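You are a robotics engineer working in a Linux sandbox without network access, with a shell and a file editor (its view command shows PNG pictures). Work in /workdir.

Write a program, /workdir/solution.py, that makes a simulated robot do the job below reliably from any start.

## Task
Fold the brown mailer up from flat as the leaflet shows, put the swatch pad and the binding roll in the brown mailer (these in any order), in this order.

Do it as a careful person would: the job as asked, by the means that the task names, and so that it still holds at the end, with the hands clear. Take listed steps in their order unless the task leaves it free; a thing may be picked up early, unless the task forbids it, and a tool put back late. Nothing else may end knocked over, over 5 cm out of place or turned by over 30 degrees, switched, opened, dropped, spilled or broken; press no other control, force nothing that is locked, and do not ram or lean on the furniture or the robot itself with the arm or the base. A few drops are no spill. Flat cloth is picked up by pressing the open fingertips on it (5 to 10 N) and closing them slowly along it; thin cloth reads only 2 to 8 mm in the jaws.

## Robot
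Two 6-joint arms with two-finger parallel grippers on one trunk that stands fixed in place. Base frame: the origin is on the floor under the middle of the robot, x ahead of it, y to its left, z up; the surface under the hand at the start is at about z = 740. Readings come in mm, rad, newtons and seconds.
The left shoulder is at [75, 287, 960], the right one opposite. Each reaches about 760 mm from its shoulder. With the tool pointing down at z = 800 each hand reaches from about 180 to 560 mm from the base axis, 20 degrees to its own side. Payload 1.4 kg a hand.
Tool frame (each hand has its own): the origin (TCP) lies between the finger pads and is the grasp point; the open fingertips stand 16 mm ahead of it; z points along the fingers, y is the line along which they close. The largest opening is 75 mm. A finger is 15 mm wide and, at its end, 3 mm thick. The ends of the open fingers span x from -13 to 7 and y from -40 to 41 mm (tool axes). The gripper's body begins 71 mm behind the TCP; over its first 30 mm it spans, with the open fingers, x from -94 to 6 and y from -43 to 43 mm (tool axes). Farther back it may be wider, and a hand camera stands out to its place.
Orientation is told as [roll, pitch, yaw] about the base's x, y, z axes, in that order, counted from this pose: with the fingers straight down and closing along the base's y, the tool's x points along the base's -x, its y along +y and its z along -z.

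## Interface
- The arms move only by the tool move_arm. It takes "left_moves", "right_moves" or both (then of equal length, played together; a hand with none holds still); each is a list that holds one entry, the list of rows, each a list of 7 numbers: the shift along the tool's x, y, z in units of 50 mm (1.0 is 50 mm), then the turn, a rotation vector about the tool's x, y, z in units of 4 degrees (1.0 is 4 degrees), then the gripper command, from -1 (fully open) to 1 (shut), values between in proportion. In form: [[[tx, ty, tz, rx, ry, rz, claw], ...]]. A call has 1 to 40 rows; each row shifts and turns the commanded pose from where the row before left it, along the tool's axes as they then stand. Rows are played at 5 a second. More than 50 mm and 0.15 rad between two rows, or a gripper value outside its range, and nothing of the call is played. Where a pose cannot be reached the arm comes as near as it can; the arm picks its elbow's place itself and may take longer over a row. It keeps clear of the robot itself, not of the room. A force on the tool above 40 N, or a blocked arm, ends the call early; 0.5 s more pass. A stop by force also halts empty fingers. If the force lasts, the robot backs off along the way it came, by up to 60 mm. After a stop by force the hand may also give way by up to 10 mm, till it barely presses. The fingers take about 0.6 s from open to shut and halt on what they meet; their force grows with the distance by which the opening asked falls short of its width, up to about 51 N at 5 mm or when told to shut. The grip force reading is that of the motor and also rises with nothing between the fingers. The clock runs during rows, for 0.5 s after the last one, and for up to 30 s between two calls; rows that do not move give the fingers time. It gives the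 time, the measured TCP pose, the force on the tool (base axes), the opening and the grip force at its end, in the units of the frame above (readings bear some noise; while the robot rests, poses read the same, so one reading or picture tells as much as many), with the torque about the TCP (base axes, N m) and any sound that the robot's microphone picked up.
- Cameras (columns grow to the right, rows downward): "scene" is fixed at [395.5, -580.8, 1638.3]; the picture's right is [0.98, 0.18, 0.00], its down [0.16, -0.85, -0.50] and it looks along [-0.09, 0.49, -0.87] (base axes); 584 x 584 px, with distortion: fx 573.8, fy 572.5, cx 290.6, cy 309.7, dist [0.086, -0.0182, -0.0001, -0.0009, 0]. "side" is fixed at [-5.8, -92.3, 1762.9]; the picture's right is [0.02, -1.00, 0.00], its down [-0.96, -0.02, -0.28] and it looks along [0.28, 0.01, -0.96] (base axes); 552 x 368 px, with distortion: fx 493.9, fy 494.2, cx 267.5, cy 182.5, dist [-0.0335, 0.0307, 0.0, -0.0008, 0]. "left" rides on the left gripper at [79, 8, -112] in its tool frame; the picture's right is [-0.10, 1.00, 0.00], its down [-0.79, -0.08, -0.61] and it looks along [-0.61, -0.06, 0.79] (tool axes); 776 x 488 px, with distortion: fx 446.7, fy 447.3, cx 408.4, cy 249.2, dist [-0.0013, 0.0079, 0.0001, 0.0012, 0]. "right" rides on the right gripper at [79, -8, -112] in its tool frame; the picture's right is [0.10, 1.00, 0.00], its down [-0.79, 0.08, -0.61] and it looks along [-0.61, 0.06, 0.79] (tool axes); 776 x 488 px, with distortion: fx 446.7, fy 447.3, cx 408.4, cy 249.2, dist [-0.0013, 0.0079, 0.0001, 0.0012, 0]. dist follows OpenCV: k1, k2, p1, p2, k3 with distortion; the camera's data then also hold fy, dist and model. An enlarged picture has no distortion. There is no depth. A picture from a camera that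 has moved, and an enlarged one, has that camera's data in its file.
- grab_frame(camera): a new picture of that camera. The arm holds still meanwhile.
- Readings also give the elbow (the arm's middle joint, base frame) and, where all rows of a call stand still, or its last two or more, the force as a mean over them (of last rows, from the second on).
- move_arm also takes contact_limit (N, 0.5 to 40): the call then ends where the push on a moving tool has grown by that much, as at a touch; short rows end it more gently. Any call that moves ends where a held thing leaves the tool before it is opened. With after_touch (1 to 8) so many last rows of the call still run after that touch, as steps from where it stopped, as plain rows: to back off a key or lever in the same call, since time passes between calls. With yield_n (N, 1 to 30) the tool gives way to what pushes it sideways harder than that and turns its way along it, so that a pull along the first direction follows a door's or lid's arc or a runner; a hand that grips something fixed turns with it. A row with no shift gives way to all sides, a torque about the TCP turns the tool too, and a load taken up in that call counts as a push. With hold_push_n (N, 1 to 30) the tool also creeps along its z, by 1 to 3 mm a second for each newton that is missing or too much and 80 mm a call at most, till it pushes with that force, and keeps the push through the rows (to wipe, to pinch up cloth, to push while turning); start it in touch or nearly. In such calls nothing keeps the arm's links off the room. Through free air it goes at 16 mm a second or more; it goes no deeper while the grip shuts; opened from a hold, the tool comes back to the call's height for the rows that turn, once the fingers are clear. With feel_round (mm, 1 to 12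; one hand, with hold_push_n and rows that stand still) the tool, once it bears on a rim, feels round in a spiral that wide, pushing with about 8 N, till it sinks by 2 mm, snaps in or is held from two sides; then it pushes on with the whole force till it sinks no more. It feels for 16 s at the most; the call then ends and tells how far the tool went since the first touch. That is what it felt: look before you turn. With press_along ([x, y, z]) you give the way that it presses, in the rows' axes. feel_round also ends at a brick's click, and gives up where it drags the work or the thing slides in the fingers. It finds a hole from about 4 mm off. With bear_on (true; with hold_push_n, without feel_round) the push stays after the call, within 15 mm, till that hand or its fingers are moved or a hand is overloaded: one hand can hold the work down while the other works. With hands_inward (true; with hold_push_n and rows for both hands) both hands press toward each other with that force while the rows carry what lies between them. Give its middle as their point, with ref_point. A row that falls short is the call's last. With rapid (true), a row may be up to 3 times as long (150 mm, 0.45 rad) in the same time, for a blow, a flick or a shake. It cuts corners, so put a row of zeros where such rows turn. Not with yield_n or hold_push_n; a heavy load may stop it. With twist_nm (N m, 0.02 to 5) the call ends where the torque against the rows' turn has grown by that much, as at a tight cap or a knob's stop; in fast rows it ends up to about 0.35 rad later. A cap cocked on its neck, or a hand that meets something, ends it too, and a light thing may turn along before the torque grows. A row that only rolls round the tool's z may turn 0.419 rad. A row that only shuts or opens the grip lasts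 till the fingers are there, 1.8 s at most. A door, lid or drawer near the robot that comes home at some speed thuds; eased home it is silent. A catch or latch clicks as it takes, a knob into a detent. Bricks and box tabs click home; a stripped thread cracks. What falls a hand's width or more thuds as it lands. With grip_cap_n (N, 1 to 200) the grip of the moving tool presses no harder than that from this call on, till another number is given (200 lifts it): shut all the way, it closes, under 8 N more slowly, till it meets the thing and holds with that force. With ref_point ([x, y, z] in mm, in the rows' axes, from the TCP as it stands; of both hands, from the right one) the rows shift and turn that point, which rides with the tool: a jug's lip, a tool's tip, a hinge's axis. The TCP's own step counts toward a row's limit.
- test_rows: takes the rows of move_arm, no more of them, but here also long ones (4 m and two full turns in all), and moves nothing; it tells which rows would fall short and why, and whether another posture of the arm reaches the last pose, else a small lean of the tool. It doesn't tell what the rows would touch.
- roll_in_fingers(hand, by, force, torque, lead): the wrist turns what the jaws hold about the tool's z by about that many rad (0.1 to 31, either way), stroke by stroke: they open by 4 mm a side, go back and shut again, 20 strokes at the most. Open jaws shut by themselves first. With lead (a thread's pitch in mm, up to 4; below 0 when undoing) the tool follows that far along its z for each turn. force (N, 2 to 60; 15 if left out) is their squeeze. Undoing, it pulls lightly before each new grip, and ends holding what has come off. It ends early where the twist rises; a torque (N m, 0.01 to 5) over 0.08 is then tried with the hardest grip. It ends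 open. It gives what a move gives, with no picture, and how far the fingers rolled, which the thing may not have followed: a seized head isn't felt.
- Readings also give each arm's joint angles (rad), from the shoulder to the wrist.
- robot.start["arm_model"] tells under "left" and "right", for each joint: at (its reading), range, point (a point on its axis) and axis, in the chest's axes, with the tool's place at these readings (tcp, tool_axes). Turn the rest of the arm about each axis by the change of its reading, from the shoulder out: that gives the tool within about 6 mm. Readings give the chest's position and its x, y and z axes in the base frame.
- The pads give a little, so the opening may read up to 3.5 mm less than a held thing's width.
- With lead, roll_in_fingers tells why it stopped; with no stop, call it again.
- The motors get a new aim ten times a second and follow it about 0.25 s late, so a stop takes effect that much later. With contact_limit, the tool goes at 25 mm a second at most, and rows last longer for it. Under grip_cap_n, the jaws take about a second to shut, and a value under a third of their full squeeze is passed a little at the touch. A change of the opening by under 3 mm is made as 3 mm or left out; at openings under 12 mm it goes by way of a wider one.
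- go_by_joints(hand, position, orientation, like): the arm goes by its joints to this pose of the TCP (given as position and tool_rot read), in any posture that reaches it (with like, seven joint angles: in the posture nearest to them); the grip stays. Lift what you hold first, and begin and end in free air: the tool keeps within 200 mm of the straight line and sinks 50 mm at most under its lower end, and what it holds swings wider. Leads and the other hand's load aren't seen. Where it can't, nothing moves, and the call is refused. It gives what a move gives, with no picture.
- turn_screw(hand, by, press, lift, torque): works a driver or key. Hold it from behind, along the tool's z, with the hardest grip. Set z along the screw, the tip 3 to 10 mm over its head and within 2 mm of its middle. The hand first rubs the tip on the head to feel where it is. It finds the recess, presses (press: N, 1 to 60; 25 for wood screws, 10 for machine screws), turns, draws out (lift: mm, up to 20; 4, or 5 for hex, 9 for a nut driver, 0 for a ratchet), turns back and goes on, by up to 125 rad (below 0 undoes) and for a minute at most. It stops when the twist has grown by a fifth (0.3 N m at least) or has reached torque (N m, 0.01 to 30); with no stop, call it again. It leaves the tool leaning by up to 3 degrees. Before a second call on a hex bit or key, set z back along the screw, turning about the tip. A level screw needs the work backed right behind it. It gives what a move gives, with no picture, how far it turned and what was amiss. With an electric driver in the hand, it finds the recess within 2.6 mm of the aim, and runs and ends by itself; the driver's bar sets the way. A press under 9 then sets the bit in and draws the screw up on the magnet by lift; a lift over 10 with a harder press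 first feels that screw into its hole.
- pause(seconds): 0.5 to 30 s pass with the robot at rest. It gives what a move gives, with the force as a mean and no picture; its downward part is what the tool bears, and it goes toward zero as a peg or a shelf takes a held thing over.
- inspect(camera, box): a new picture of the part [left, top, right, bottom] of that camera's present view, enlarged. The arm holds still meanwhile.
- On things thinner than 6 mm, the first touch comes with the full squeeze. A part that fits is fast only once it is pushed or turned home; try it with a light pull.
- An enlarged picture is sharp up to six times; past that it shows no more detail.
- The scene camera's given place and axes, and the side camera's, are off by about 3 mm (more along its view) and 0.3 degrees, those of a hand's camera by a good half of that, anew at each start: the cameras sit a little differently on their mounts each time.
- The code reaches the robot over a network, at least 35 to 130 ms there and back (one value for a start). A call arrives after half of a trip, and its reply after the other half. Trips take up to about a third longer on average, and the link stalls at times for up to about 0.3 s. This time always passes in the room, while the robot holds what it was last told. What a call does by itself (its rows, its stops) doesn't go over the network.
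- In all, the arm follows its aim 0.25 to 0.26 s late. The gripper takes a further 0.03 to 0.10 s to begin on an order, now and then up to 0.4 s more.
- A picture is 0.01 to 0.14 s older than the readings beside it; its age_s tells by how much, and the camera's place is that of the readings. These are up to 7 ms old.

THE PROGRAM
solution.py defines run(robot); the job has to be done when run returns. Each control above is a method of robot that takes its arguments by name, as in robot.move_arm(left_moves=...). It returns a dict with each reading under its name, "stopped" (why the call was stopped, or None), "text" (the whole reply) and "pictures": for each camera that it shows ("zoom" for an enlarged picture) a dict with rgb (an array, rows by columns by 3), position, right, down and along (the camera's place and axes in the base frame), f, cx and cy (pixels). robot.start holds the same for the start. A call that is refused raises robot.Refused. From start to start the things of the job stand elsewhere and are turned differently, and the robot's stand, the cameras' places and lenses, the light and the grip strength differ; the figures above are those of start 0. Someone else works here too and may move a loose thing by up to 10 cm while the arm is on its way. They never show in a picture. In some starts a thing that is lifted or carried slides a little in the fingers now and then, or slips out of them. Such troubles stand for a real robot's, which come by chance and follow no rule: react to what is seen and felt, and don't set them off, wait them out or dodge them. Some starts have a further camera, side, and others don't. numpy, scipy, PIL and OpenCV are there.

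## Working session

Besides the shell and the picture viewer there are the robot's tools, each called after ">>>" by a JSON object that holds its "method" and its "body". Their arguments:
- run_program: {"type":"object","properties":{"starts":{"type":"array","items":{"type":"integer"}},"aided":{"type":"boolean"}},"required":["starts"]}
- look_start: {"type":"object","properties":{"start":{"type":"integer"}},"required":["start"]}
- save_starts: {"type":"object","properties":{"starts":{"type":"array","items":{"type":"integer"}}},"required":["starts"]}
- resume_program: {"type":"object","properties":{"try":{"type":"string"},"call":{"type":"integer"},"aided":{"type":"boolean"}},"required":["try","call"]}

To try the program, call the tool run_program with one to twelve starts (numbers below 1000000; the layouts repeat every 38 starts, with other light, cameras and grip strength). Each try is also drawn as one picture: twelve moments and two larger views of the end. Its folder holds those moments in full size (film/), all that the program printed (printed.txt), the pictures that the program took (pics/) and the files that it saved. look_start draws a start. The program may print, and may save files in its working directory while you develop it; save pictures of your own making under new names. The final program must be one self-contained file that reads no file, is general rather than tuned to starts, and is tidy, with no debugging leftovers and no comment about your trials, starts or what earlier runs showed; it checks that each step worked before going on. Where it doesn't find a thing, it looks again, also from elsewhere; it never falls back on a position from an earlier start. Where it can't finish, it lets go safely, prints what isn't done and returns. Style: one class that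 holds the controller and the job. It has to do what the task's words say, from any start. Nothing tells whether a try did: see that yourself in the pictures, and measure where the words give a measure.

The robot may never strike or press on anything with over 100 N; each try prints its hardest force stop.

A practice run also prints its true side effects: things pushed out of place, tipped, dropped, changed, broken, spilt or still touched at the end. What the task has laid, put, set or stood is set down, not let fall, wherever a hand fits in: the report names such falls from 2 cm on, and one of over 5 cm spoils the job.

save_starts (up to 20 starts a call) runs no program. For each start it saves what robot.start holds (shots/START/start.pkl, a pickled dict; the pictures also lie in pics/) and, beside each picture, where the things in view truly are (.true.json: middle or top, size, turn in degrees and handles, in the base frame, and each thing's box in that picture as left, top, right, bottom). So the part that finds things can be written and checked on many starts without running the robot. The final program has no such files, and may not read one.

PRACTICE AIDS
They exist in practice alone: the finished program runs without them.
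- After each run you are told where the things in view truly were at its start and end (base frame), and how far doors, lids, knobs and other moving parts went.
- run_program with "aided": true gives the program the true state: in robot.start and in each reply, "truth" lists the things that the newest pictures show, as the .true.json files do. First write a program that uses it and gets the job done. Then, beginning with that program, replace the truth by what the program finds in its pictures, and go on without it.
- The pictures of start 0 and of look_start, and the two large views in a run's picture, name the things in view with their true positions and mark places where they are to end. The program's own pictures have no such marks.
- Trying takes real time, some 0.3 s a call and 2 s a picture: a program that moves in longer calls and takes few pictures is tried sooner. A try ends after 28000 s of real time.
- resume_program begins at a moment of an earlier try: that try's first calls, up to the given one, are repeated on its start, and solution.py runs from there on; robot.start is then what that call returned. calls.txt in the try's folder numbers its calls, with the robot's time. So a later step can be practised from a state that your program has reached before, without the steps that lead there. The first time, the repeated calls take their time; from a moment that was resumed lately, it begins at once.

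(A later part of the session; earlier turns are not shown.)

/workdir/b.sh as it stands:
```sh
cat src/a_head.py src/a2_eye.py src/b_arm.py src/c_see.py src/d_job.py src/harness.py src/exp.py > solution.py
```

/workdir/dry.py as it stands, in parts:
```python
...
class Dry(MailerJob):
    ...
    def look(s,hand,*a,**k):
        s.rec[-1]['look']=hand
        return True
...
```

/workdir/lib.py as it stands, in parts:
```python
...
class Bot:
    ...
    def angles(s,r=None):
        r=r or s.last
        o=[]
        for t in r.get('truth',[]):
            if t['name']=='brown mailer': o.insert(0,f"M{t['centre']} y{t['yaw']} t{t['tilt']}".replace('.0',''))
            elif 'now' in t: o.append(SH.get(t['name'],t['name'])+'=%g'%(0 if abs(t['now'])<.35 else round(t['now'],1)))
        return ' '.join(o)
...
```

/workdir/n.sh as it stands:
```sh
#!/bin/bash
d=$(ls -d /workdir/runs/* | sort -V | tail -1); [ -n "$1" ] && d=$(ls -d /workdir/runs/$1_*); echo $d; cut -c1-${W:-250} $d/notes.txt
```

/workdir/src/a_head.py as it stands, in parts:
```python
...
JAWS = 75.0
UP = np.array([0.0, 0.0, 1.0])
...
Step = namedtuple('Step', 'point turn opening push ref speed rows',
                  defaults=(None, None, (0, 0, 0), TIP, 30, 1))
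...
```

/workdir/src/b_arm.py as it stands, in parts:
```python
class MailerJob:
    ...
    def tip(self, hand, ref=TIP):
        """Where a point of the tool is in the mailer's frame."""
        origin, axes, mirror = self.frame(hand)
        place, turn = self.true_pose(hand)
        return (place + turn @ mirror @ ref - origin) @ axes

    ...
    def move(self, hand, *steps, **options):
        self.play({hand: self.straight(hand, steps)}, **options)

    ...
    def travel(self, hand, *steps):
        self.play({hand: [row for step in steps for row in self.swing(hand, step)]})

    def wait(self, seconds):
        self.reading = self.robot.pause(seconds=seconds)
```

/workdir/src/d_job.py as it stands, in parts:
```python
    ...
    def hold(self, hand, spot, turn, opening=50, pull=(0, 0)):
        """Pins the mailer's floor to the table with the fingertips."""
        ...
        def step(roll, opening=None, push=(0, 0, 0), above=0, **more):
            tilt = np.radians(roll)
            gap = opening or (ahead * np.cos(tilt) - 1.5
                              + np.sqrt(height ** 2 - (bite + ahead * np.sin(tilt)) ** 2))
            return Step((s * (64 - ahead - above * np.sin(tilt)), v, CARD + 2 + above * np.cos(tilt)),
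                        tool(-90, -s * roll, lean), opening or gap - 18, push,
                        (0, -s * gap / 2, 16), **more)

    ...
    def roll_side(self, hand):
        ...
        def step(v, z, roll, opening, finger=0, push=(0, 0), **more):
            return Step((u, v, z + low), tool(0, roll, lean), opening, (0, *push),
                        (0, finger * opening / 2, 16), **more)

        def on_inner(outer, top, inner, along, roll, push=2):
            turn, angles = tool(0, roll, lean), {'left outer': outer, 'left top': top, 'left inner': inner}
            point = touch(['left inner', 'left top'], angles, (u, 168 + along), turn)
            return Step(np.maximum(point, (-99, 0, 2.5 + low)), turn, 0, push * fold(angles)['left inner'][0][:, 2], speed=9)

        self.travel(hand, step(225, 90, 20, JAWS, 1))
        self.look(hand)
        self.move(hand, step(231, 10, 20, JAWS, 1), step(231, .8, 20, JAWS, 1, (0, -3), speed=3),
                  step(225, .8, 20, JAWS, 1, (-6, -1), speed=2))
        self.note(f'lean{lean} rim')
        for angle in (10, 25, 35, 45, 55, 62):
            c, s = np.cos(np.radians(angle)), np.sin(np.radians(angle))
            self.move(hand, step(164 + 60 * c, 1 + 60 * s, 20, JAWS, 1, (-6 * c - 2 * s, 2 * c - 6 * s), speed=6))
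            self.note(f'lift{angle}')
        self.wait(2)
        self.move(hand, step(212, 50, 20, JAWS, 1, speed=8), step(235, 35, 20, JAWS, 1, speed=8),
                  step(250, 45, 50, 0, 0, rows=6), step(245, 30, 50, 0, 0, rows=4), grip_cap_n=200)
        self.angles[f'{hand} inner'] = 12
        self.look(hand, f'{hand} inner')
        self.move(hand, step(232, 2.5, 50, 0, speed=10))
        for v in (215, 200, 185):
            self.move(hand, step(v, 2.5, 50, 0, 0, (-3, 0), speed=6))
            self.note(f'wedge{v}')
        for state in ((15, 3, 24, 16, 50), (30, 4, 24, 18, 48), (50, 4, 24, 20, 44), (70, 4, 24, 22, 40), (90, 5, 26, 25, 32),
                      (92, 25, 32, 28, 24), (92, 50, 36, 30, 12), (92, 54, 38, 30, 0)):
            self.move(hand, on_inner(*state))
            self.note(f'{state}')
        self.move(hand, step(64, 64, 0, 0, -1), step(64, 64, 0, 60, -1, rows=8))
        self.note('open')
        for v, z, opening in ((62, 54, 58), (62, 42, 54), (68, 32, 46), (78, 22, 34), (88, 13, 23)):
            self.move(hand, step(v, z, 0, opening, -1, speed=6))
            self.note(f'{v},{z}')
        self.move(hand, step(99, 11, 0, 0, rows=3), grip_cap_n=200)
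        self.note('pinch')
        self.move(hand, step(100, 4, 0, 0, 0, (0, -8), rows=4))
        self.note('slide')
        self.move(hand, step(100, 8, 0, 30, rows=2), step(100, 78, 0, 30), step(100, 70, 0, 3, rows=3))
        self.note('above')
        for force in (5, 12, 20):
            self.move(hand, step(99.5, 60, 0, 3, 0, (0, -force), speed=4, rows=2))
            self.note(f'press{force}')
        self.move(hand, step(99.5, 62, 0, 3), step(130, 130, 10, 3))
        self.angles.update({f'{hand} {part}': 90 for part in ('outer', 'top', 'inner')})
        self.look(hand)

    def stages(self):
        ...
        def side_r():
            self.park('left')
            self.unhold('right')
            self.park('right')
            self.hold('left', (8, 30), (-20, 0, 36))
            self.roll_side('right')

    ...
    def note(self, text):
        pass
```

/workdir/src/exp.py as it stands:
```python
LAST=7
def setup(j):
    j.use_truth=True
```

```bash
cd /workdir; W=150 ./n.sh
```

```text
/workdir/runs/080_start25
resumed /workdir/runs/079_start25/states.pkl 7
== stage 7 at 367.4
[370] look0: l(-15,189,104) e(0,0,0) F(2,0,0) g75/0 Lfe=92 Lbe=92 front=81 back=83 Rfe=92 Rbe=90 lid=-7  
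[372] lean14 rim: l(-17,196,15) e(-2,6,0) F(-1,10,17) g75/0   
[374] lift10: l(-17,190,23) e(-2,2,-2) F(-1,7,0) g75/0 Lo=2 Lt=2 Li=2  
[375] lift25: l(-17,187,38) e(-2,4,-2) F(-1,7,0) g75/0 Lt=8 Li=8  
[376] lift35: l(-17,183,47) e(-2,5,-3) F(-1,9,0) g75/0 Lt=13 Li=13  
[377] lift45: l(-17,177,54) e(-2,6,-3) F(0,7,1) g75/0 Lt=20 Li=17  
[378] lift55: l(-19,155,65) e(-4,-8,1) F(0,0,-1) g75/0 Lo=0 Lt=4 Li=3  
[379] lift62: l(-19,147,70) e(-4,-10,2) F(-3,0,0) g75/0   
[386] look1: l(-16,246,31) e(-1,1,0) F(-2,0,1) g0/40   
[389] wedge215: l(-16,219,5) e(-1,4,1) F(-3,15,10) g0/40   
EXC Trouble a move ended early (stopped in row 3 (left hand): the force on the tool passed its limit at 40 N (the readings are from after the stop); t
[390] end: l(-15,214,8) e(0,0,0) F(0,-1,1) g0/0 Lt=6 Li=5 M[  5.2 -10.    0.3] 
[390] end: r(25,33,19) e(10,-7,11) F(1,2,4) g50/0  M[  5.2 -10.    0.3] 
```

```bash
cd /workdir; ls runs/060*; grep -l -i "click" runs/*/notes.txt runs/*/printed.txt 2>/dev/null | head -20; cat e.py | head -80
```

```text
calls.txt
film
film.png
log.pkl
notes.txt
pics
printed.txt
solution.py
states.pkl
runs/055_start30/notes.txt
def run(robot):
    b=Dev(robot,30);h='left';b.setframe(A(0,0,740.),np.eye(3))
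    try:
        for R in (Ry(-75)@R0,Ry(-75)@Rz(90)@R0):
            b.mv({h:((620,60,260),R,0)},v=40);b.mv({h:(None,None,0),'n':3})
            p,Rt=b.true(h);b.shot('side',p-b.o-Rt[:,2]*120,520);b.log[-1]['pose']=(p,Rt,b.q(h));b.shot('side',p-b.o-Rt[:,2]*40,200);b.log[-1]['pose']=(p,Rt,b.q(h))
    except SystemExit: pass
    b.save()
```

```bash
cd /workdir; for r in 051 052 053 054 055; do echo == $r; awk '/^def run/{p=1} p' runs/${r}*/solution.py | cut -c1-220| head -30; done | head -120; cut -c1-170 runs/054*/notes.txt | head -40
```

```text
== 051
def run(robot):
    b=Dev(robot,30,'025');h='left';n=(0,1,0);y=n;O=lambda x,l=0:ori(n,x,n,l);V=70
    try:
        ref=(0,-37.5,16)
        def W(a,F=4):
            t=np.radians(a);e=A(-np.cos(t),0,np.sin(t));nn=A(np.sin(t),0,np.cos(t));H=A(-64,V,1.4)
            p=H+58*e-1.4*nn-19*A(-.3,0,.95) if a<72 else H+39*e-1.4*nn
            return {h:(p,None,75,ref,F*nn)}
        b.upd(robot.pause(seconds=18));b.rp('held',[h],ref)
        b.mv([W(a,0) for a in np.arange(157,70,-10)],v=12);b.rp('back',[h],ref)
        b.mv([{h:((-85,70,90),None,75,ref)}])
        R=lambda a:Rz(np.clip(90-a,-50,60))@R0
        b.mv([{h:((-85,145,100),R(0),0)}]+ear(b,h,-1,1,86,[-40],R,hg=33)+ear(b,h,-1,1,86,range(-30,151,10),R,hg=33),v=15);b.rp('ear150',[h])
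        b.upd(robot.pause(seconds=15));b.rp('held',[h])
        b.mv(ear(b,h,-1,1,86,range(135,59,-15),R,F=0,hg=33)+[{h:((-20,135,90),None,0)}],v=15);b.rp('rest',[h])
        b.mv([{h:((0,190,90),None,75)},{h:((0,190,90),ori(y),75)}])
        P,rf,O_=lever(b,h,(0,165),n,1,12,60,[(x,None) for x in(5,15,25)],cap=15,N=24,lat=4,bite=18)
        g=b.w(h)
        b.mv([{h:(P,None,g+8,rf(g+8),-6*Z),'n':2},{h:(P+25*Z,None,75,rf(75))},{h:(A(0,160,60),O(0),75,rf(75))}]);b.rp('back',[h],rf(75))
        ref=(0,37.5,16)
        b.mv([{h:((0,240,60),O(-30),75,ref)},{h:((0,236,8),None,75,ref)},{h:((0,232,1),O(-30),75,ref),'v':4},{h:((0,216,1.5),O(-30),75,ref),'v':4}]);b.rp('under',[h],ref)
        for p in [(208,14),(182,45),(160,58)]:
            b.mv({h:((0,*p),O(-30),75,ref),'v':6});b.rp(f'{p}',[h],ref)
        if b.ang('left outer wall')<20: raise SystemExit
        rollchain(b,h,1,O);R=O(0)
        for g in (14,10):
            r=b.mv({h:((0,100,24),R,g),'n':2},grip_cap_n=10);b.rp('cap',[h]);snd(r)
        b.shot(h)
    except SystemExit: pass
    b.save()
== 052
def run(robot):
    b=Dev(robot,30,'051');h='left';n=(0,1,0);y=n;O=lambda x,l=0:ori(n,x,n,l);V=70
    try:
        R=O(0)
        for g,c in ((6,18),(0,26),(5,35),(0,50)):
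            r=b.mv({h:((0,100,24),R,g),'n':2},grip_cap_n=c);b.rp(f'cap{c}',[h]);snd(r)
            if b.w(h)<12: break
        b.shot(h)
        r=b.mv({h:((0,100,24),R,13),'n':2});b.rp(f'g13',[h]);snd(r)
        r=b.mv({h:((0,100,24),R,18),'n':2});b.rp(f'g18',[h]);snd(r)
        r=b.mv({h:((0,100,24),R,40),'n':2});b.rp(f'g40',[h]);snd(r)
    except SystemExit: pass
    b.save()
== 053
def run(robot):
    b=Dev(robot,30,'052');h='left';n=(0,1,0);y=n;O=lambda x,l=0:ori(n,x,n,l);V=70
    try:
        R=O(0)
        b.mv([{h:((0,100,80),R,40)},{h:((0,100,80),Rz(-90)@R,0)}]);R=Rz(-90)@R
        b.mv({h:((0,99,64),R,0),'v':4});b.rp('above',[h])
        for f in (5,10,15,20,25,30):
            r=b.mv({h:((0,99,62),R,0,(0,0,16),(0,0,-f)),'n':2});b.rp(f'f{f}',[h]);snd(r)
        r=b.mv({h:((0,99,90),R,0)});b.rp(f'up',[h]);snd(r);b.shot(h);b.shot('scene',(0,100,30),250)
    except SystemExit: pass
    b.save()
== 054
def run(robot):
    b=Dev(robot,30,'052');h='left';n=(0,1,0);y=n;O=lambda x,l=0:ori(n,x,n,l);V=70
    try:
        R=O(0)
        b.mv({h:((0,100,10),R,22),'v':5});b.rp('low',[h])
        for g,c in ((4,4),(0,6),(4,9),(0,13)):
            r=b.mv({h:((0,100,10),R,g),'n':3},grip_cap_n=c);b.rp(f'cap{c}',[h]);snd(r)
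            if b.ang('left wall top')>80: break
        print(r['text'])
        if b.ang('left wall top')<80:
            r=b.mv({h:((0,100,4),R,0,(0,0,16),(0,0,-8)),'n':4});b.rp('slide',[h]);snd(r)
        r=b.mv({h:((0,100,10),R,40),'n':2});b.rp(f'g40',[h]);snd(r)
    except SystemExit: pass
    b.save()
== 055
def run(robot):
    b=Dev(robot,30,'054');h='left';n=(0,1,0);y=n;O=lambda x,l=0:ori(n,x,n,l);V=70
    try:
        R=O(0)
        b.mv([{h:((0,100,80),R,40)},{h:((0,100,80),Rz(-90)@R,0)}]);R=Rz(-90)@R
        b.mv({h:((0,99,64),R,0),'v':4});b.rp('above',[h])
        for f in (5,10,15,20,25,30):
            r=b.mv({h:((0,99,61),R,0,(0,0,16),(0,0,-f)),'n':2});b.rp(f'f{f}',[h]);snd(r)
        r=b.mv({h:((0,99,90),R,0)});b.rp(f'up',[h]);snd(r);b.shot(h);b.shot('scene',(0,100,30),250)
    except SystemExit: pass
    b.save()
resumed /workdir/runs/052_start30/state.pkl 171.8
[173] low: l[ 0.2 99.4  9.6] F[-0.   0.7  1.7] g22 f0 | M[376, 56, 741] y-75 LO=89.8 LI=109 LT=69.5 Lfe=89.6 F=87.2 Rfe=-43.5
[175] cap4: l[-0.2 99.8  9.3] F[-0.1 -0.5  0.1] g9 f20 | M[376, 56, 741] y-75 LO=90 LI=110.5 LT=69.6 Lfe=89.6 F=87.2 Rfe=-43.5
[176] cap6: l[-0.2 99.8  9.3] F[ 0.   0.  -0.4] g9 f20 | M[376, 56, 741] y-75 LO=90 LI=110.5 LT=69.6 Lfe=89.6 F=87.2 Rfe=-43.5
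[177] cap9: l[-0.2 99.8  9.3] F[1.3 0.1 0.4] g9 f20 | M[376, 56, 741] y-75 LO=90 LI=110.5 LT=69.6 Lfe=89.6 F=87.2 Rfe=-43.5
[178] cap13: l[-0.2 99.8  9.3] F[ 0.1  0.5 -0.8] g9 f20 | M[376, 56, 741] y-75 LO=90 LI=110.5 LT=69.6 Lfe=89.6 F=87.2 Rfe=-43.5
clock: 178.5
left_position: [348.5, 150.4, 766.7]
left_tool_rot: [-0.033, 0.026, 0.274]
left_wrist_force: [0.0, 0.5, -0.8]
left_mean force: [0.04, 0.32, -0.2]
left_moment: [0.01, 0.02, 0.0]
left_grip_width: 8.8
left_finger_force: 19.7
left_joint angles: [0.375, 0.614, 0.0, 1.936, 0.592, 1.529, 0.649]
left_elbow: [219.9, 237.0, 1176.1]
right_position: [390.9, 42.8, 752.0]
right_tool_rot: [0.543, -0.152, 0.182]
right_wrist_force: [0.5, -3.1, 28.7]
right_mean force: [0.98, -3.38, 27.57]
right_moment: [0.1, 0.19, 0.0]
right_grip_width: 0.0
right_finger_force: 40.9
right_joint angles: [0.62, 0.899, 0.0, 1.578, 0.286, 1.145, 0.476]
right_elbow: [245.1, -168.0, 1123.9]
left joints allow a turn about the tool's z of: [2.793, -1.396]
chest position: [-0.4, -0.3, 960.1]
chest axes: [[1.0, 0.0, 0.0003], [0.0, 1.0, 0.0001], [-0.0003, -0.0001, 1.0]]
[180] slide: l[ -0.5 100.5   6.9] F[-0.8  0.6 18.5] g9 f21 | M[376, 56, 741] y-75 LO=89.8 LI=106.4 LT=73.8 Lfe=89.6 F=87.2 Rfe=-43.5
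[181] g40: l[ -0.5 100.3   8.7] F[-0.3  0.5 -0.7] g40 f0 | M[376, 56, 741] y-75 LO=89.7 LI=104.4 LT=74.6 Lfe=89.6 F=87.2 Rfe=-43.5
```

```bash
cd /workdir; grep -n "def rollchain" -A16 runs/051*/solution.py | cut -c1-200;  grep -n "^def lever" -A18 runs/051*/solution.py | cut -c1-200; cut -c1-150 runs/051*/notes.txt | tail -28; grep -l "E-lift\|edge\|wedge" runs/*/notes.txt
```

```text
362:def rollchain(b,h,sv,O,fin=True,u=0,rep=True):
363-    """O(roll) orientation with tool y along sv*v*sg"""
364-    sg=np.sign(O(0)[1,1])*sv;ro=lambda g:(0,sg*g/2,16);ri=lambda g:(0,-sg*g/2,16)
365-    def st(p,a,g,r,v=8):
366-        R=O(a);b.mv({h:(A(u,sv*p[0],p[1])-R@A(*r(g)),R,g,(0,0,0)),'v':v})
367-        if rep: b.rp(f'{p}',[h],r(g))
368-    for p,a,g in [((125,80),-30,70),((100,97),-30,60),((80,92),-30,55),((68,80),-30,50),((62,68),-30,50)]: st(p,a,g,ro)
369-    st((62,68),-30,0,ro,4);st((62,68),0,0,ro,4);st((62,68),0,66,ri,4)
370-    for p,g in [((60,54),60),((62,42),54),((68,32),46),((78,24),34),((89,24),22)]: st(p,0,g,ri,5)
371-def run(robot):
372-    b=Dev(robot,30,'025');h='left';n=(0,1,0);y=n;O=lambda x,l=0:ori(n,x,n,l);V=70
373-    try:
374-        ref=(0,-37.5,16)
375-        def W(a,F=4):
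376-            t=np.radians(a);e=A(-np.cos(t),0,np.sin(t));nn=A(np.sin(t),0,np.cos(t));H=A(-64,V,1.4)
377-            p=H+58*e-1.4*nn-19*A(-.3,0,.95) if a<72 else H+39*e-1.4*nn
378-            return {h:(p,None,75,ref,F*nn)}
330:def lever(b,h,H,n,sg,a,r,steps,cap,N,lat=0,lean=0,bite=9,land=True,th0=0,tilt=-1.8,rep=1):
331-    """H: hinge point; anchor a inside; steps of (roll, angle or None for stick)"""
332-    n=A(*n);y=sg*n;P=A(*H,2.8)-a*n;ref=lambda g:(0,-sg*g/2,16);O=lambda x:ori(y,x,n,lean)
333-    def rp(t): b.rp(t+' r%.0f'%(np.degrees(np.arcsin(sg*b.true(h)[1][2,1]))),[h],ref(b.w(h)))
334-    if land:
335-        b.mv([{h:(P+70*Z,O(tilt),75,ref(75))},{h:(P+10*Z,None,75,ref(75))}]*(land<2)+[{h:(P,O(tilt),75,ref(75)),"v":4},{h:(P,None,75,ref(75),-N*Z)}],v=30);rp("down")
336-    p=r*np.sin(np.radians(th0));g=a+r*np.cos(np.radians(th0))
337-    b.mv({h:(P,None,g-bite,ref(g),-N*Z)},grip_cap_n=cap);rp('shut')
338-    for i,(ro,th) in enumerate(steps):
339-        x=np.radians(ro);d=np.arcsin((p+a*np.sin(x))/r) if th is None else np.radians(th-ro)
340-        g=a*np.cos(x)+r*np.cos(d)
341-        b.mv({h:(P,O(ro),max(0,g-bite),ref(g),-N*Z-n*lat*min(1,max(ro,0)/12)),'n':3})
342-        if i%rep==rep-1 or i==len(steps)-1: rp(f'{ro}/{ro+np.degrees(d):.0f} g{g:.0f}')
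343-    return P,ref,O
344-
345-rad=np.radians
346-def D2(a): return A(np.cos(rad(a)),np.sin(rad(a)))
347-def ear(b,h,su,sv,th,angles,R,d=42,hg=28,F=2):
348-    e=A(su*np.cos(rad(th)),0,np.sin(rad(th)));n=A(-su*np.sin(rad(th)),0,np.cos(rad(th)));v=A(0,sv,0);W=[]
[98] ear150: l[-43.4  65.6  35.2] F[0.6 0.3 0.1] g0 f31 | M[376, 55, 741] y-75 Lfe=154.8 F=87.7 Rfe=-43.6
[114] held: l[-43.8  65.8  35.2] F[ 0.7 -0.5  0. ] g0 f30 | M[376, 55, 741] y-75 Lfe=154.9 F=87.4 Rfe=-43.6
[118] rest: l[-18.8 134.6  88.3] F[-1.8  1.4 -0.2] g0 f30 | M[376, 55, 741] y-75 Lfe=92.8 F=87.1 Rfe=-43.6
[123] down r-1: l[  0. 155.  -1.] F[ 0.8  1.2 26. ] g75 f0 | M[376, 55, 741] y-75 F=87.1 Lfe=92.8 Rfe=-43.6
[124] shut r-1: l[ -0.1 154.8  -1.2] F[-0.2  1.9 25.9] g71 f15 | M[376, 56, 741] y-75 LT=1.1 F=87.1 Lfe=92.8 Rfe=-43.5
[126] 5/6 g72 r5: l[ -0.2 153.8  -0.4] F[ 1.2  3.  23.3] g71 f13 | M[376, 56, 741] y-75 LI=4.6 LT=4.6 F=87.1 Lfe=92.8 Rfe=-43.5
[127] 15/18 g72 r15: l[  0.3 152.4  -0.1] F[ 0.   3.5 22.3] g69 f11 | M[376, 56, 741] y-75 LI=11.3 LT=10.3 F=87.1 Lfe=92.8 Rfe=-43.5
[129] 25/30 g71 r26: l[  0.1 158.8   0.5] F[ 1.4  3.3 18.6] g61 f7 | M[376, 56, 741] y-75 LI=19.9 LT=12.4 F=87.1 Lfe=92.8 Rfe=-43.5
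[131] back: l[  0.1 159.5  59.4] F[ 1.  -0.7 -1.9] g75 f0 | M[376, 56, 741] y-75 LI=3.6 F=87.1 Lfe=92.8 Rfe=-43.5
[135] under: l[ -0.9 222.7  -0.1] F[-1.1  4.1  2.3] g75 f1 | M[376, 56, 741] y-75 LI=4 F=87.1 Lfe=92.8 Rfe=-43.5
[136] (208, 14): l[ -0.8 220.9   8.8] F[ 0.3  5.7 -0.4] g75 f2 | M[376, 56, 741] y-75 LI=8.9 LT=3.6 F=87.1 Lfe=92.8 Rfe=-43.5
[138] (182, 45): l[ -2.1 197.   39.3] F[-0.5  2.9  1.8] g75 f2 | M[376, 56, 741] y-75 LI=29.3 LT=13.2 LO=7.7 F=87.1 Lfe=92.8 Rfe=-43.5
[140] (160, 58): l[ -2.1 169.2  52.8] F[-0.3  3.3 -0.6] g75 f1 | M[376, 56, 741] y-75 LI=38.1 LT=11.6 LO=24.7 Lfe=92.8 F=87.1 Rfe=-43.5
[142] (125, 80): l[ -1.6 130.6  77.1] F[-1.1  1.1 -1.4] g72 f1 | M[376, 56, 741] y-75 LI=24.2 LT=5.5 LO=64 F=87.1 Lfe=92.8 Rfe=-43.5
[143] (100, 97): l[ -0.8 102.4  96. ] F[-1.6  1.4  0.1] g60 f0 | M[376, 56, 741] y-75 LI=23.6 LT=4.8 F=87.1 LO=81.6 Lfe=92.8 Rfe=-43.5
[145] (80, 92): l[-1.1 82.9 91.3] F[-0.5  2.   0.7] g54 f1 | M[376, 56, 741] y-75 LI=29.5 LT=8.2 F=87.1 LO=90.5 Lfe=92.7 Rfe=-43.5
[146] (68, 80): l[-0.8 69.9 79.7] F[-2.   2.3  3.5] g51 f0 | M[376, 56, 741] y-75 LI=43 LT=22.1 F=87.1 LO=90.5 Lfe=92.8 Rfe=-43.5
[147] (62, 68): l[-0.9 63.4 68.9] F[-0.2  2.3  1.9] g51 f0 | M[376, 56, 741] y-75 LI=43.5 LT=41.2 LO=90.5 F=87.1 Lfe=92.8 Rfe=-43.5
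[149] (62, 68): l[ 1.2 56.3 71.5] F[-0.8 -0.8  2.6] g23 f0 | M[376, 56, 741] y-75 LI=44 LT=50.1 LO=85.5 Lfe=92.8 F=87.1 Rfe=-43.5
[151] (62, 68): l[ 0.  59.7 68.7] F[-0.4 -0.2  1.1] g0 f17 | M[376, 56, 741] y-75 LI=39.2 LT=45.5 LO=89.5 Lfe=92.8 F=87.1 Rfe=-43.5
[153] (62, 68): l[ 0.7 59.1 68.8] F[ 3.  -1.6  0.7] g66 f0 | M[376, 56, 741] y-75 LI=42.8 LT=49 LO=83.4 Lfe=92.8 F=87.1 Rfe=-43.5
[155] (60, 54): l[-0.3 57.4 56. ] F[ 0.  -0.3  3. ] g60 f0 | M[376, 56, 741] y-75 LI=44.8 LT=59.7 LO=83.6 Lfe=92.8 F=87.1 Rfe=-43.5
[156] (62, 42): l[-0.1 59.1 44.2] F[-0.5 -0.7  2.4] g54 f0 | M[376, 56, 741] y-75 LI=45.3 LT=71.8 LO=84.1 Lfe=92.8 F=87.1 Rfe=-43.5
[158] (68, 32): l[ 0.2 64.3 33.7] F[-1.7  0.5  2. ] g46 f0 | M[376, 56, 741] y-75 LI=45.3 LT=84 LO=86.7 Lfe=91.6 F=87.2 Rfe=-43.5
[159] (78, 24): l[ 0.5 73.5 24.6] F[ 2.4 -2.  -0.2] g34 f0 | M[376, 56, 741] y-75 LI=46.3 LO=88.6 LT=98.1 Lfe=89.4 F=87.2 Rfe=-43.5
[160] (89, 24): l[ 0.1 85.5 24. ] F[-0.3 -0.7 -1.8] g22 f3 | M[376, 56, 741] y-75 LI=61.5 LO=89 LT=98.5 Lfe=89.5 F=87.2 Rfe=-43.5
[161] cap: l[ 0.1 96.8 24. ] F[ 0.   0.  -0.8] g21 f12 | M[376, 56, 741] y-75 LI=64 LO=89 LT=96.7 Lfe=89.5 F=87.2 Rfe=-43.5
[162] cap: l[ 0.1 96.9 24. ] F[-0.4 -0.6  0.4] g21 f12 | M[376, 56, 741] y-75 LI=64.2 LO=89 LT=96.6 Lfe=89.5 F=87.2 Rfe=-43.5
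runs/031_start30/notes.txt
runs/047_start30/notes.txt
runs/080_start25/notes.txt
```

```bash
cd /workdir; python3 - <<'E'
s=open('src/d_job.py').read()
a=s.index("        def on_inner(");b=s.index("        self.move(hand, step(64, 64, 0, 0, -1)")
s=s[:a]+"""        self.travel(hand, step(225, 90, 20, JAWS, 1))
        self.look(hand)
        self.move(hand, step(231, 10, 20, JAWS, 1), step(231, 2.5, 20, JAWS, 1, (0, -3), speed=3),
                  step(225, 2.5, 20, JAWS, 1, (-6, -1), speed=2), grip_cap_n=200)
        self.note(f'lean{lean} rim')
        for angle in (10, 25, 35, 42):
            c, s = np.cos(np.radians(angle)), np.sin(np.radians(angle))
            self.move(hand, step(164 + 60 * c, 1 + 60 * s, 20, JAWS, 1, (-6 * c - 2 * s, 2 * c - 6 * s), speed=6))
            self.note(f'lift{angle}')
        self.wait(4)
        self.move(hand, step(236, 30, 30, JAWS, 1, speed=8))
        self.angles[f'{hand} inner'] = 5
        self.look(hand, f'{hand} inner')
        self.move(hand, step(234, 10, 38, JAWS, 1), step(232, 3.5, 38, JAWS, 1, (0, -2), speed=3),
                  step(218, 3.5, 38, JAWS, 1, (-3, -1), speed=3))
        self.note('under')
        for v, z, opening in ((208, 15, 75), (184, 42, 75), (160, 56, 75), (125, 78, 70), (100, 94, 60),
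                              (80, 91, 55), (68, 80, 50), (62, 68, 50)):
            self.move(hand, step(v, z, 38 if v > 90 else 30, opening, 1, speed=8))
            self.note(f'{v},{z}')
        self.move(hand, step(62, 68, 30, 0, 1, rows=8))
        self.note('shut')
"""+s[b:]
s=s.replace("self.move(hand, step(64, 64, 0, 0, -1), step(64, 64, 0, 60, -1, rows=8))","self.move(hand, step(62, 67, 0, 0, -1), step(62, 66, 0, 62, -1, rows=8))")
open('src/d_job.py','w').write(s)
E
sh b.sh; python3 dry.py "[(410,125,12),(378,-22,8),(400,240,15),(385,280,10)]"; python3 smoke.py 78 7
```

```text
(410, 125, 12) 418 raise_back_wall<raise_back_wall l card 12 [152,153,122]F; roll_side<side_r r hands 3 [-15,-40,82]M
(378, -22, 8) 418 raise_back_wall<raise_back_wall l card 11 [152,153,121]F; roll_side<side_r r hands 3 [-15,-40,82]M
(400, 240, 15) 419 raise_back_wall<raise_back_wall l card 11 [149,153,121]F; roll_side<side_r r hands 1 [-5,-40,84]M
the left hand cannot reach [345. 450. 869.] fold_ear<ears_l
(385, 280, 10) 301 raise_back_wall<raise_back_wall l card 10 [147,153,120]F; fold_ear<ears_l l ik 3 [-14,161,108]M
ok 51 s, 1873 chars
resume 078_start25 [['180', '366.3'], ['181', '366.4']]
```

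>>> {"method": "resume_program", "body": {"try": "078_start25", "call": 180, "aided": true}}

```text
start 25: the program ran to its end; ended at 421 s after 35 calls; force stops 0; side effects: mailer is still touched; picture: runs/081_start25/film.png
truly, at the start (base frame, mm): brown mailer middle [410.0, 125.0, 741.0], turned -78.0 degrees; swatch pad middle [557.0, -105.0, 752.0], turned 164.0 degrees; brown mailer inside top [414.0, 126.0, 743.0], turned -78.0 degrees; binding roll middle [386.0, -208.0, 756.0], turned 56.0 degrees; brown mailer left outer wall middle [382.0, 254.0, 741.0], turned to 0.0 degrees (shut 90.0, open 0.0); brown mailer left wall top middle [375.0, 286.0, 741.0], turned to 0.0 degrees (shut 90.0, open 0.0); brown mailer left front ear middle [293.0, 231.0, 741.0], turned to 0.0 degrees (shut 90.0, open 0.0); brown mailer left back ear middle [472.0, 270.0, 741.0], turned to 0.0 degrees (shut 90.0, open 0.0); brown mailer left inner wall middle [368.0, 317.0, 741.0], turned to 0.0 degrees (shut 90.0, open 0.0); brown mailer front wall middle [320.0, 105.0, 741.0], turned to 0.0 degrees (shut 90.0, open 0.0); brown mailer right inner wall middle [452.0, -67.0, 741.0], turned to 0.0 degrees (shut 90.0, open 0.0); brown mailer back wall middle [501.0, 145.0, 741.0], turned to 0.0 degrees (shut 90.0, open 0.0); brown mailer right front ear middle [348.0, -20.0, 741.0], turned to -0.0 degrees (shut 90.0, open 0.0); brown mailer right wall top middle [445.0, -36.0, 741.0], turned to 0.0 degrees (shut 90.0, open 0.0); brown mailer right outer wall middle [439.0, -5.0, 741.0], turned to 0.0 degrees (shut 90.0, open 0.0); brown mailer left lid wing middle [568.0, 276.0, 741.0], turned to 0.0 degrees (shut 90.0, open 0.0)
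truly, at the end (base frame, mm): brown mailer middle [416.0, 124.0, 741.0], turned -77.0 degrees; swatch pad middle [564.0, -107.0, 752.0], turned 162.0 degrees; brown mailer inside top [419.0, 125.0, 743.0], turned -77.0 degrees; binding roll middle [386.0, -208.0, 756.0], turned 56.0 degrees; brown mailer right back ear middle [474.0, 35.0, 770.0], turned to 89.6 degrees (shut 90.0, open 0.0); brown mailer right front ear middle [403.0, 20.0, 770.0], turned to 92.0 degrees (shut 90.0, open 0.0); brown mailer back wall middle [479.0, 139.0, 771.0], turned to 88.1 degrees (shut 90.0, open 0.0); brown mailer front wall middle [352.0, 110.0, 770.0], turned to 88.0 degrees (shut 90.0, open 0.0); brown mailer right outer wall middle [446.0, -5.0, 742.0], turned to 0.0 degrees (shut 90.0, open 0.0); brown mailer left wall top middle [393.0, 222.0, 799.0], turned to 91.6 degrees (shut 90.0, open 0.0); brown mailer left lid wing middle [463.0, 252.0, 863.0], turned to 1.1 degrees (shut 90.0, open 0.0); brown mailer left outer wall middle [392.0, 225.0, 771.0], turned to 89.5 degrees (shut 90.0, open 0.0); brown mailer left front ear middle [357.0, 214.0, 770.0], turned to 89.5 degrees (shut 90.0, open 0.0); brown mailer left inner wall middle [393.0, 218.0, 771.0], turned to 87.6 degrees (shut 90.0, open 0.0); brown mailer right wall top middle [453.0, -36.0, 742.0], turned to -0.0 degrees (shut 90.0, open 0.0); brown mailer left back ear middle [428.0, 230.0, 770.0], turned to 89.5 degrees (shut 90.0, open 0.0)
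truly, parts that move: brown mailer left outer wall turns from 90 (shut) to 0 (open) degrees: 0 at the start, 0 to 92.1 on the way, 89.5 at the end; brown mailer left wall top turns from 90 (shut) to 0 (open) degrees: 0 at the start, 0 to 97.8 on the way, 91.6 at the end; brown mailer left front ear turns from 90 (shut) to 0 (open) degrees: 0 at the start, 0 to 103.2 on the way, 89.5 at the end; brown mailer left back ear turns from 90 (shut) to 0 (open) degrees: 0 at the start, 0 to 107.9 on the way, 89.5 at the end; brown mailer left inner wall turns from 90 (shut) to 0 (open) degrees: 0 at the start, 0 to 100.4 on the way, 87.6 at the end; brown mailer front wall turns from 90 (shut) to 0 (open) degrees: 0 at the start, 0 to 88 on the way, 88 at the end; brown mailer right inner wall turns from 90 (shut) to 0 (open) degrees: 0 at the start, 0 to 0 on the way, 0 at the end; brown mailer back wall turns from 90 (shut) to 0 (open) degrees: 0 at the start, 0 to 88.1 on the way, 88.1 at the end
```

```bash
cd /workdir; W=150 ./n.sh
```

```text
/workdir/runs/081_start25
resumed /workdir/runs/080_start25/states.pkl 7
== stage 7 at 367.4
[370] look0: l(-16,189,104) e(-1,-1,0) F(2,0,0) g75/0 Lfe=92 Lbe=92 front=81 back=83 Rfe=92 Rbe=90 lid=-7  
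[372] lean14 rim: l(-16,191,17) e(-1,1,0) F(1,6,8) g75/0   
[373] lift10: l(-16,191,24) e(-1,3,-2) F(1,6,-2) g75/0 Lo=2  
[375] lift25: l(-16,187,38) e(-1,4,-3) F(1,7,0) g75/0 Lt=8 Li=8  
[376] lift35: l(-16,184,46) e(-1,6,-3) F(1,8,0) g75/0 Lt=12 Li=12  
[377] lift42: l(-16,180,52) e(-1,7,-4) F(0,7,2) g75/0 Lt=17 Li=15  
[383] look1: l(-15,203,50) e(0,0,0) F(-1,0,0) g75/0 Lo=0 Lt=4 Li=3  
[386] under: l(-17,187,28) e(-2,-1,0) F(-1,1,1) g75/0 Lt=6 Li=4  
[387] 208,15: l(-15,180,37) e(0,2,-2) F(0,2,-2) g75/0 Lo=6 Lt=8 Li=6  
[389] 184,42: l(-14,158,64) e(1,4,-2) F(1,2,-2) g75/0 Lo=17 Lt=15 Li=12  
[390] 160,56: l(-14,136,77) e(1,5,-4) F(2,3,-2) g75/0 Lo=34 Lt=12 Li=8  
[392] 125,78: l(-15,101,98) e(0,3,-3) F(1,2,-1) g72/0 Lo=68 Lt=9 Li=6  
[394] 100,94: l(-15,79,112) e(0,3,-2) F(1,1,-2) g59/0 Lo=88  
[395] 80,91: l(-15,62,104) e(0,6,-2) F(-2,3,2) g57/1 Lo=92 Lt=19 Lfe=102 Lbe=106 Li=14  
[396] 68,80: l(-15,51,92) e(0,5,-2) F(3,2,3) g50/0 Lt=47 Lfe=103 Lbe=108 Li=16  
[397] 62,68: l(-15,44,81) e(0,4,-1) F(-1,3,4) g50/0 Lt=70  
[400] shut: l(-14,59,72) e(1,-3,2) F(-1,-1,3) g0/40 Lo=86 Lt=75 Lfe=92 Lbe=92 Li=12  
[403] open: l(-14,89,67) e(1,-4,0) F(2,-1,1) g62/0 Lo=83 Lt=83 Lfe=88  
[404] 62,54: l(-14,87,56) e(1,-4,1) F(0,-1,3) g59/0 Lt=76 Lfe=90 Li=30  
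[406] 62,42: l(-14,85,44) e(1,-4,1) F(0,0,3) g53/1 Lo=87 Lt=79 Li=40 front=83  
[407] 68,32: l(-14,88,35) e(1,-3,1) F(0,-1,3) g46/0 Lo=88 Lt=88 Li=44  
[408] 78,22: l(-13,91,24) e(2,-4,1) F(0,0,3) g34/0 Lt=97 Lbe=90 Li=50 front=86 back=86  
[409] 88,13: l(-14,96,19) e(1,-4,5) F(-1,-1,19) g24/10 Li=62  
[411] pinch: l(-15,100,17) e(0,1,4) F(-1,1,18) g8/51 Lo=90 Lt=80 Li=100  CLICKCLICK
[413] slide: l(-18,103,12) e(-3,3,7) F(-6,3,35) g8/51   
[415] above: l(-15,100,72) e(0,0,1) F(-1,0,0) g2/0 Li=99 front=88 back=88  
[416] press5: l(-17,100,64) e(-2,1,3) F(-2,1,16) g2/0 Lt=86 Li=94  
[417] press12: l(-17,100,63) e(-2,0,2) F(-1,0,24) g2/0 Lt=90 Li=89  
[418] press20: l(-18,101,62) e(-3,1,1) F(0,0,27) g2/0 Lt=92 Li=88  
[420] look2: l(-15,132,130) e(0,2,-1) F(-1,2,0) g2/0   
== stage 8 at 420.4
```

```bash
cd /workdir; python3 - <<'E'
s=open('src/d_job.py').read()
a=s.index("        for v, z, opening in ((62, 54, 58)");b=s.index("        self.angles.update({f'{hand} {part}'")
s=s[:a]+"""        for v, z, opening in ((62, 54, 60), (62, 42, 56), (68, 32, 48), (78, 23, 36), (88, 17, 25)):
            self.move(hand, step(v, z, 0, opening, -1, speed=6))
            self.note(f'{v},{z}')
        clicks = self.clicks
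        self.move(hand, step(99, 15, 0, 0, rows=5))
        self.note('pinch')
        if self.clicks < clicks + 2:
            self.move(hand, Step(self.tip(hand), push=-12 * UP, rows=4))
            self.note('slide')
        self.move(hand, Step(self.tip(hand), opening=30, rows=3), step(100, 78, 0, 30), step(100, 70, 0, 0, rows=5))
        self.note('above')
        self.move(hand, step(99.5, 62.5, 0, 0, 0, (0, -3), speed=3, rows=2))
        self.note('on')
        for force in (10, 16, 22):
            self.move(hand, Step((u, 99.5, self.tip(hand)[2]), push=-force * UP, rows=2))
            self.note(f'press{force}')
        self.move(hand, step(99.5, 64, 0, 0), step(130, 130, 10, 0))
"""+s[b:]
s=s.replace("38 if v > 90 else 30, opening, 1, speed=8","38, opening, 1, speed=8").replace("step(62, 68, 30, 0, 1, rows=8)","step(62, 68, 38, 0, 1, rows=8)")
s=s.replace("(80, 91, 55), (68, 80, 50), (62, 68, 50)","(80, 91, 55), (68, 80, 48), (62, 68, 44)")
s=s.replace("self.hold('left', (8, 30), (-20, 0, 36))","self.hold('left', (8, 36), (-20, 0, 36))")
open('src/d_job.py','w').write(s)
E
sed -i 's/LAST=7/LAST=8/' src/exp.py; sh b.sh; python3 dry.py "[(410,125,12),(378,-22,8),(400,240,15),(385,260,10)]"; python3 smoke.py 81 7
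```

```text
(410, 125, 12) 423 raise_back_wall<raise_back_wall l card 12 [152,153,122]F
(378, -22, 8) 423 raise_back_wall<raise_back_wall l card 11 [152,153,121]F
(400, 240, 15) 423 raise_back_wall<raise_back_wall l card 11 [149,153,121]F; roll_side<side_r r hands 15 [-4,-45,85]M
(385, 260, 10) 423 raise_back_wall<raise_back_wall l card 10 [147,153,120]F; fold_ear<ears_l l ik 9 [-13,164,117]M; roll_side<side_r r hands 14 [-3,-45,85]M
ok 117 s, 3908 chars
resume 081_start25 [['181', '367.4']]
```

>>> {"method": "resume_program", "body": {"try": "078_start25", "call": 180, "aided": true}}

```text
start 25: the program ran to its end; ended at 495 s after 78 calls; force stops 0; side effects: mailer is still touched; mailer left inner is still touched; picture: runs/082_start25/film.png
truly, at the start (base frame, mm): brown mailer middle [410.0, 125.0, 741.0], turned -78.0 degrees; swatch pad middle [557.0, -105.0, 752.0], turned 164.0 degrees; brown mailer inside top [414.0, 126.0, 743.0], turned -78.0 degrees; binding roll middle [386.0, -208.0, 756.0], turned 56.0 degrees; brown mailer left outer wall middle [382.0, 254.0, 741.0], turned to 0.0 degrees (shut 90.0, open 0.0); brown mailer left wall top middle [375.0, 286.0, 741.0], turned to 0.0 degrees (shut 90.0, open 0.0); brown mailer left front ear middle [293.0, 231.0, 741.0], turned to 0.0 degrees (shut 90.0, open 0.0); brown mailer left back ear middle [472.0, 270.0, 741.0], turned to 0.0 degrees (shut 90.0, open 0.0); brown mailer left inner wall middle [368.0, 317.0, 741.0], turned to 0.0 degrees (shut 90.0, open 0.0); brown mailer front wall middle [320.0, 105.0, 741.0], turned to 0.0 degrees (shut 90.0, open 0.0); brown mailer right inner wall middle [452.0, -67.0, 741.0], turned to 0.0 degrees (shut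 90.0, open 0.0); brown mailer back wall middle [501.0, 145.0, 741.0], turned to 0.0 degrees (shut 90.0, open 0.0); brown mailer right front ear middle [348.0, -20.0, 741.0], turned to -0.0 degrees (shut 90.0, open 0.0); brown mailer right wall top middle [445.0, -36.0, 741.0], turned to 0.0 degrees (shut 90.0, open 0.0); brown mailer right outer wall middle [439.0, -5.0, 741.0], turned to 0.0 degrees (shut 90.0, open 0.0); brown mailer left lid wing middle [568.0, 276.0, 741.0], turned to 0.0 degrees (shut 90.0, open 0.0)
truly, at the end (base frame, mm): brown mailer middle [417.0, 127.0, 741.0], turned -77.0 degrees; swatch pad middle [564.0, -107.0, 752.0], turned 161.0 degrees; brown mailer inside top [421.0, 128.0, 743.0], turned -77.0 degrees; binding roll middle [386.0, -208.0, 756.0], turned 56.0 degrees; brown mailer back wall middle [482.0, 142.0, 771.0], turned to 86.4 degrees (shut 90.0, open 0.0); brown mailer front wall middle [354.0, 113.0, 770.0], turned to 88.7 degrees (shut 90.0, open 0.0); brown mailer left front ear middle [360.0, 218.0, 770.0], turned to 88.3 degrees (shut 90.0, open 0.0); brown mailer left back ear middle [431.0, 236.0, 771.0], turned to 83.5 degrees (shut 90.0, open 0.0); brown mailer left outer wall middle [390.0, 249.0, 761.0], turned to 42.7 degrees (shut 90.0, open 0.0); brown mailer left inner wall middle [391.0, 243.0, 798.0], turned to 64.5 degrees (shut 90.0, open 0.0); brown mailer right lid wing middle [520.0, 34.0, 862.0], turned to -0.0 degrees (shut 90.0, open 0.0); brown mailer left wall top middle [385.0, 269.0, 784.0], turned to 51.9 degrees (shut 90.0, open 0.0); brown mailer right front ear middle [405.0, 21.0, 770.0], turned to 88.5 degrees (shut 90.0, open 0.0); brown mailer right back ear middle [476.0, 38.0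, 771.0], turned to 89.5 degrees (shut 90.0, open 0.0); brown mailer lid middle [495.0, 145.0, 861.0], turned to -6.9 degrees (shut 90.0, open 0.0); brown mailer right outer wall middle [447.0, -2.0, 742.0], turned to 0.3 degrees (shut 90.0, open 0.0)
truly, parts that move: brown mailer left outer wall turns from 90 (shut) to 0 (open) degrees: 0 at the start, 0 to 92.1 on the way, 42.7 at the end; brown mailer left wall top turns from 90 (shut) to 0 (open) degrees: 0 at the start, 0 to 97.6 on the way, 51.9 at the end; brown mailer left front ear turns from 90 (shut) to 0 (open) degrees: 0 at the start, 0 to 103.1 on the way, 88.3 at the end; brown mailer left back ear turns from 90 (shut) to 0 (open) degrees: 0 at the start, 0 to 107.9 on the way, 83.5 at the end; brown mailer left inner wall turns from 90 (shut) to 0 (open) degrees: 0 at the start, 0 to 110.8 on the way, 64.5 at the end; brown mailer front wall turns from 90 (shut) to 0 (open) degrees: 0 at the start, 0 to 92.1 on the way, 88.7 at the end; brown mailer right inner wall turns from 90 (shut) to 0 (open) degrees: 0 at the start, -0.3 to 8.5 on the way, -0.3 at the end; brown mailer back wall turns from 90 (shut) to 0 (open) degrees: 0 at the start, 0 to 86.4 on the way, 86.4 at the end
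```

```bash
cd /workdir; W=150 ./n.sh
```

```text
/workdir/runs/082_start25
resumed /workdir/runs/081_start25/states.pkl 7
== stage 7 at 367.4
[370] look0: l(-15,189,104) e(0,-1,0) F(2,0,0) g75/0 Lfe=92 Lbe=92 front=81 back=83 Rfe=92 Rbe=90 lid=-7  
[372] lean14 rim: l(-17,191,17) e(-2,1,0) F(-1,6,4) g75/0   
[373] lift10: l(-16,190,24) e(-1,2,-2) F(-1,7,-1) g75/0 Lo=2 Lt=2  
[375] lift25: l(-17,187,38) e(-2,4,-2) F(0,7,0) g75/0 Lt=8 Li=7  
[376] lift35: l(-17,184,46) e(-2,6,-4) F(0,8,0) g75/0 Lt=12 Li=12  
[377] lift42: l(-16,180,51) e(-1,6,-4) F(0,6,0) g75/0 Lt=17 Li=16  
[383] look1: l(-15,203,50) e(0,0,0) F(-3,-1,0) g75/0 Lo=0 Lt=4 Li=4  
[386] under: l(-17,186,28) e(-2,-2,0) F(0,1,0) g75/0 Lo=2 Lt=6  
[387] 208,15: l(-16,180,38) e(-1,1,-2) F(1,3,-2) g75/0 Lo=6 Lt=8 Li=6  
[389] 184,42: l(-14,158,63) e(1,4,-3) F(-2,1,0) g75/0 Lo=17 Lt=15 Li=13  
[390] 160,56: l(-15,136,76) e(0,6,-5) F(1,3,0) g75/0 Lo=34 Lt=12 Li=9  
[392] 125,78: l(-15,100,98) e(0,3,-3) F(1,2,-1) g72/0 Lo=68 Lt=9 Li=7  
[394] 100,94: l(-16,79,111) e(-1,2,-2) F(0,1,-2) g59/0 Lo=88  
[395] 80,91: l(-15,63,107) e(0,5,-2) F(0,3,3) g57/0 Lo=92 Lt=20 Lfe=102 Lbe=106 Li=15  
[396] 68,80: l(-15,53,94) e(0,4,-2) F(-2,2,5) g48/0 Lt=48 Lfe=103 Lbe=108  
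[398] 62,68: l(-15,47,82) e(0,3,-1) F(0,2,3) g44/0 Lt=71  
[400] shut: l(-14,59,73) e(1,-3,4) F(0,-1,3) g0/37 Lo=88 Lfe=92 Lbe=92 Li=12  
[404] open: l(-14,89,67) e(1,-4,0) F(2,-2,1) g62/0 Lo=82 Lt=82 Lfe=88  
[406] 62,54: l(-14,88,57) e(1,-4,2) F(0,0,3) g59/0 Lt=77 Li=30  
[407] 62,42: l(-14,86,44) e(1,-4,1) F(0,0,3) g56/1 Lo=87 Lfe=90 Lbe=94 Li=42 front=83 back=85  
[408] 68,32: l(-14,89,35) e(1,-3,1) F(-1,-1,3) g48/0 Lt=85 Lbe=91 Li=47  
[409] 78,23: l(-13,92,26) e(2,-4,1) F(0,0,3) g36/0 Lt=94 Li=53 front=85  
[410] 88,17: l(-13,96,22) e(2,-4,3) F(-1,-1,15) g24/7 Lo=89 Lt=98 Li=62  
[417] pinch: l(-14,101,21) e(1,2,5) F(-3,2,16) g9/26 Lt=69 Li=111  
[418] slide: l(-12,102,22) e(2,1,1) F(-1,0,18) g9/26   
[421] above: l(-15,100,71) e(0,0,0) F(1,0,0) g0/40 Li=109  
[422] on: l(-16,100,66) e(-1,1,2) F(1,-1,12) g0/40   
[423] press10: l(-15,101,66) e(0,1,0) F(-1,1,17) g0/40   
[424] press16: l(-14,100,67) e(1,1,1) F(0,0,21) g0/40   
[425] press22: l(-16,101,66) e(-1,1,-1) F(0,0,25) g0/40   
[427] look2: l(-15,130,130) e(0,0,-2) F(1,0,-1) g0/40   
== stage 8 at 427.3
[432] unhold: r(-15,50,93) e(0,1,0) F(2,-1,-1) g50/0 Lt=51 Lfe=88 Li=65 M[-1.   6.6 -0.4] 
[435] look3: l(-22,47,89) e(0,1,-1) F(0,1,1) g50/0 Lo=51 Lbe=88  
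[439] hold: l(13,34,8) e(0,0,-1) F(-3,2,26) g50/0 Lo=43 Lfe=84 Lbe=84 M[ 1.   2.8 -0.5] 
[441] look4: r(-15,191,105) e(0,1,1) F(-4,0,1) g75/0  M[ 1.   2.8 -0.5] 
[444] lean14 rim: r(-17,192,16) e(-2,3,-1) F(-1,6,0) g75/1   
[445] lift10: r(-17,192,25) e(-2,4,0) F(3,7,0) g75/2 Ri=3 Rt=3 Ro=2  
[446] lift25: r(-17,189,38) e(-2,5,-2) F(-2,7,0) g75/1 Ri=8 Rt=9  
[447] lift35: r(-18,166,52) e(-3,-12,3) F(0,0,-2) g75/0 Ri=-0 Rt=-0  
[448] lift42: r(-18,161,58) e(-3,-12,2) F(0,0,-1) g75/0   
[454] look5: r(-14,205,51) e(1,2,1) F(0,0,1) g75/0   
[457] under: r(-14,193,26) e(1,5,-2) F(0,4,0) g75/1 Ro=0  
[458] 208,15: r(-14,182,37) e(1,3,-3) F(0,0,0) g75/0   
[460] 184,42: r(-15,156,66) e(0,2,0) F(0,0,-1) g75/0   
[461] 160,56: r(-15,132,80) e(0,2,-1) F(1,0,-1) g75/0   
[464] 125,78: r(-15,99,101) e(0,1,0) F(0,0,-1) g69/0   
[466] 100,94: r(-14,77,115) e(1,1,1) F(-1,0,-1) g59/0   
[467] 80,91: r(-15,60,111) e(0,2,2) F(1,-1,0) g56/0   
[468] 68,80: r(-15,50,98) e(0,1,1) F(-1,1,1) g48/0   
[469] 62,68: r(-15,46,85) e(0,1,2) F(0,1,2) g45/0   
[472] shut: r(-14,63,71) e(1,1,2) F(0,0,0) g0/36   
[475] open: r(-14,94,65) e(1,1,-2) F(2,-1,0) g62/0   
[476] 62,54: r(-14,93,56) e(1,1,1) F(2,-2,0) g59/0   
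[478] 62,42: r(-14,90,44) e(1,0,1) F(2,-1,0) g57/0   
[479] 68,32: r(-14,91,33) e(1,-1,0) F(0,-1,0) g48/0   
[480] 78,23: r(-14,94,25) e(1,-2,0) F(-1,-1,2) g36/0   
[481] 88,17: r(-14,99,18) e(1,-1,-1) F(1,1,1) g25/0   
[484] pinch: r(-14,101,16) e(1,2,0) F(-2,-1,3) g2/52 Rfe=89  
[485] slide: r(-12,100,16) e(3,-1,0) F(3,-3,15) g2/52 front=87  
[488] above: r(-14,102,71) e(1,2,0) F(-1,0,0) g0/40   
[490] on: r(-17,102,60) e(-2,2,-3) F(0,0,0) g0/40   
[491] press10: r(-14,101,54) e(1,2,-6) F(-2,2,4) g0/40 Lfe=88 front=92  
[492] press16: r(-14,100,53) e(1,1,-1) F(1,0,20) g0/41   
[493] press22: r(-16,101,52) e(-1,1,-1) F(-1,0,27) g0/40   
[495] look6: r(-14,134,127) e(1,4,-5) F(0,0,-1) g0/40 front=89  
== stage 9 at 494.8
```

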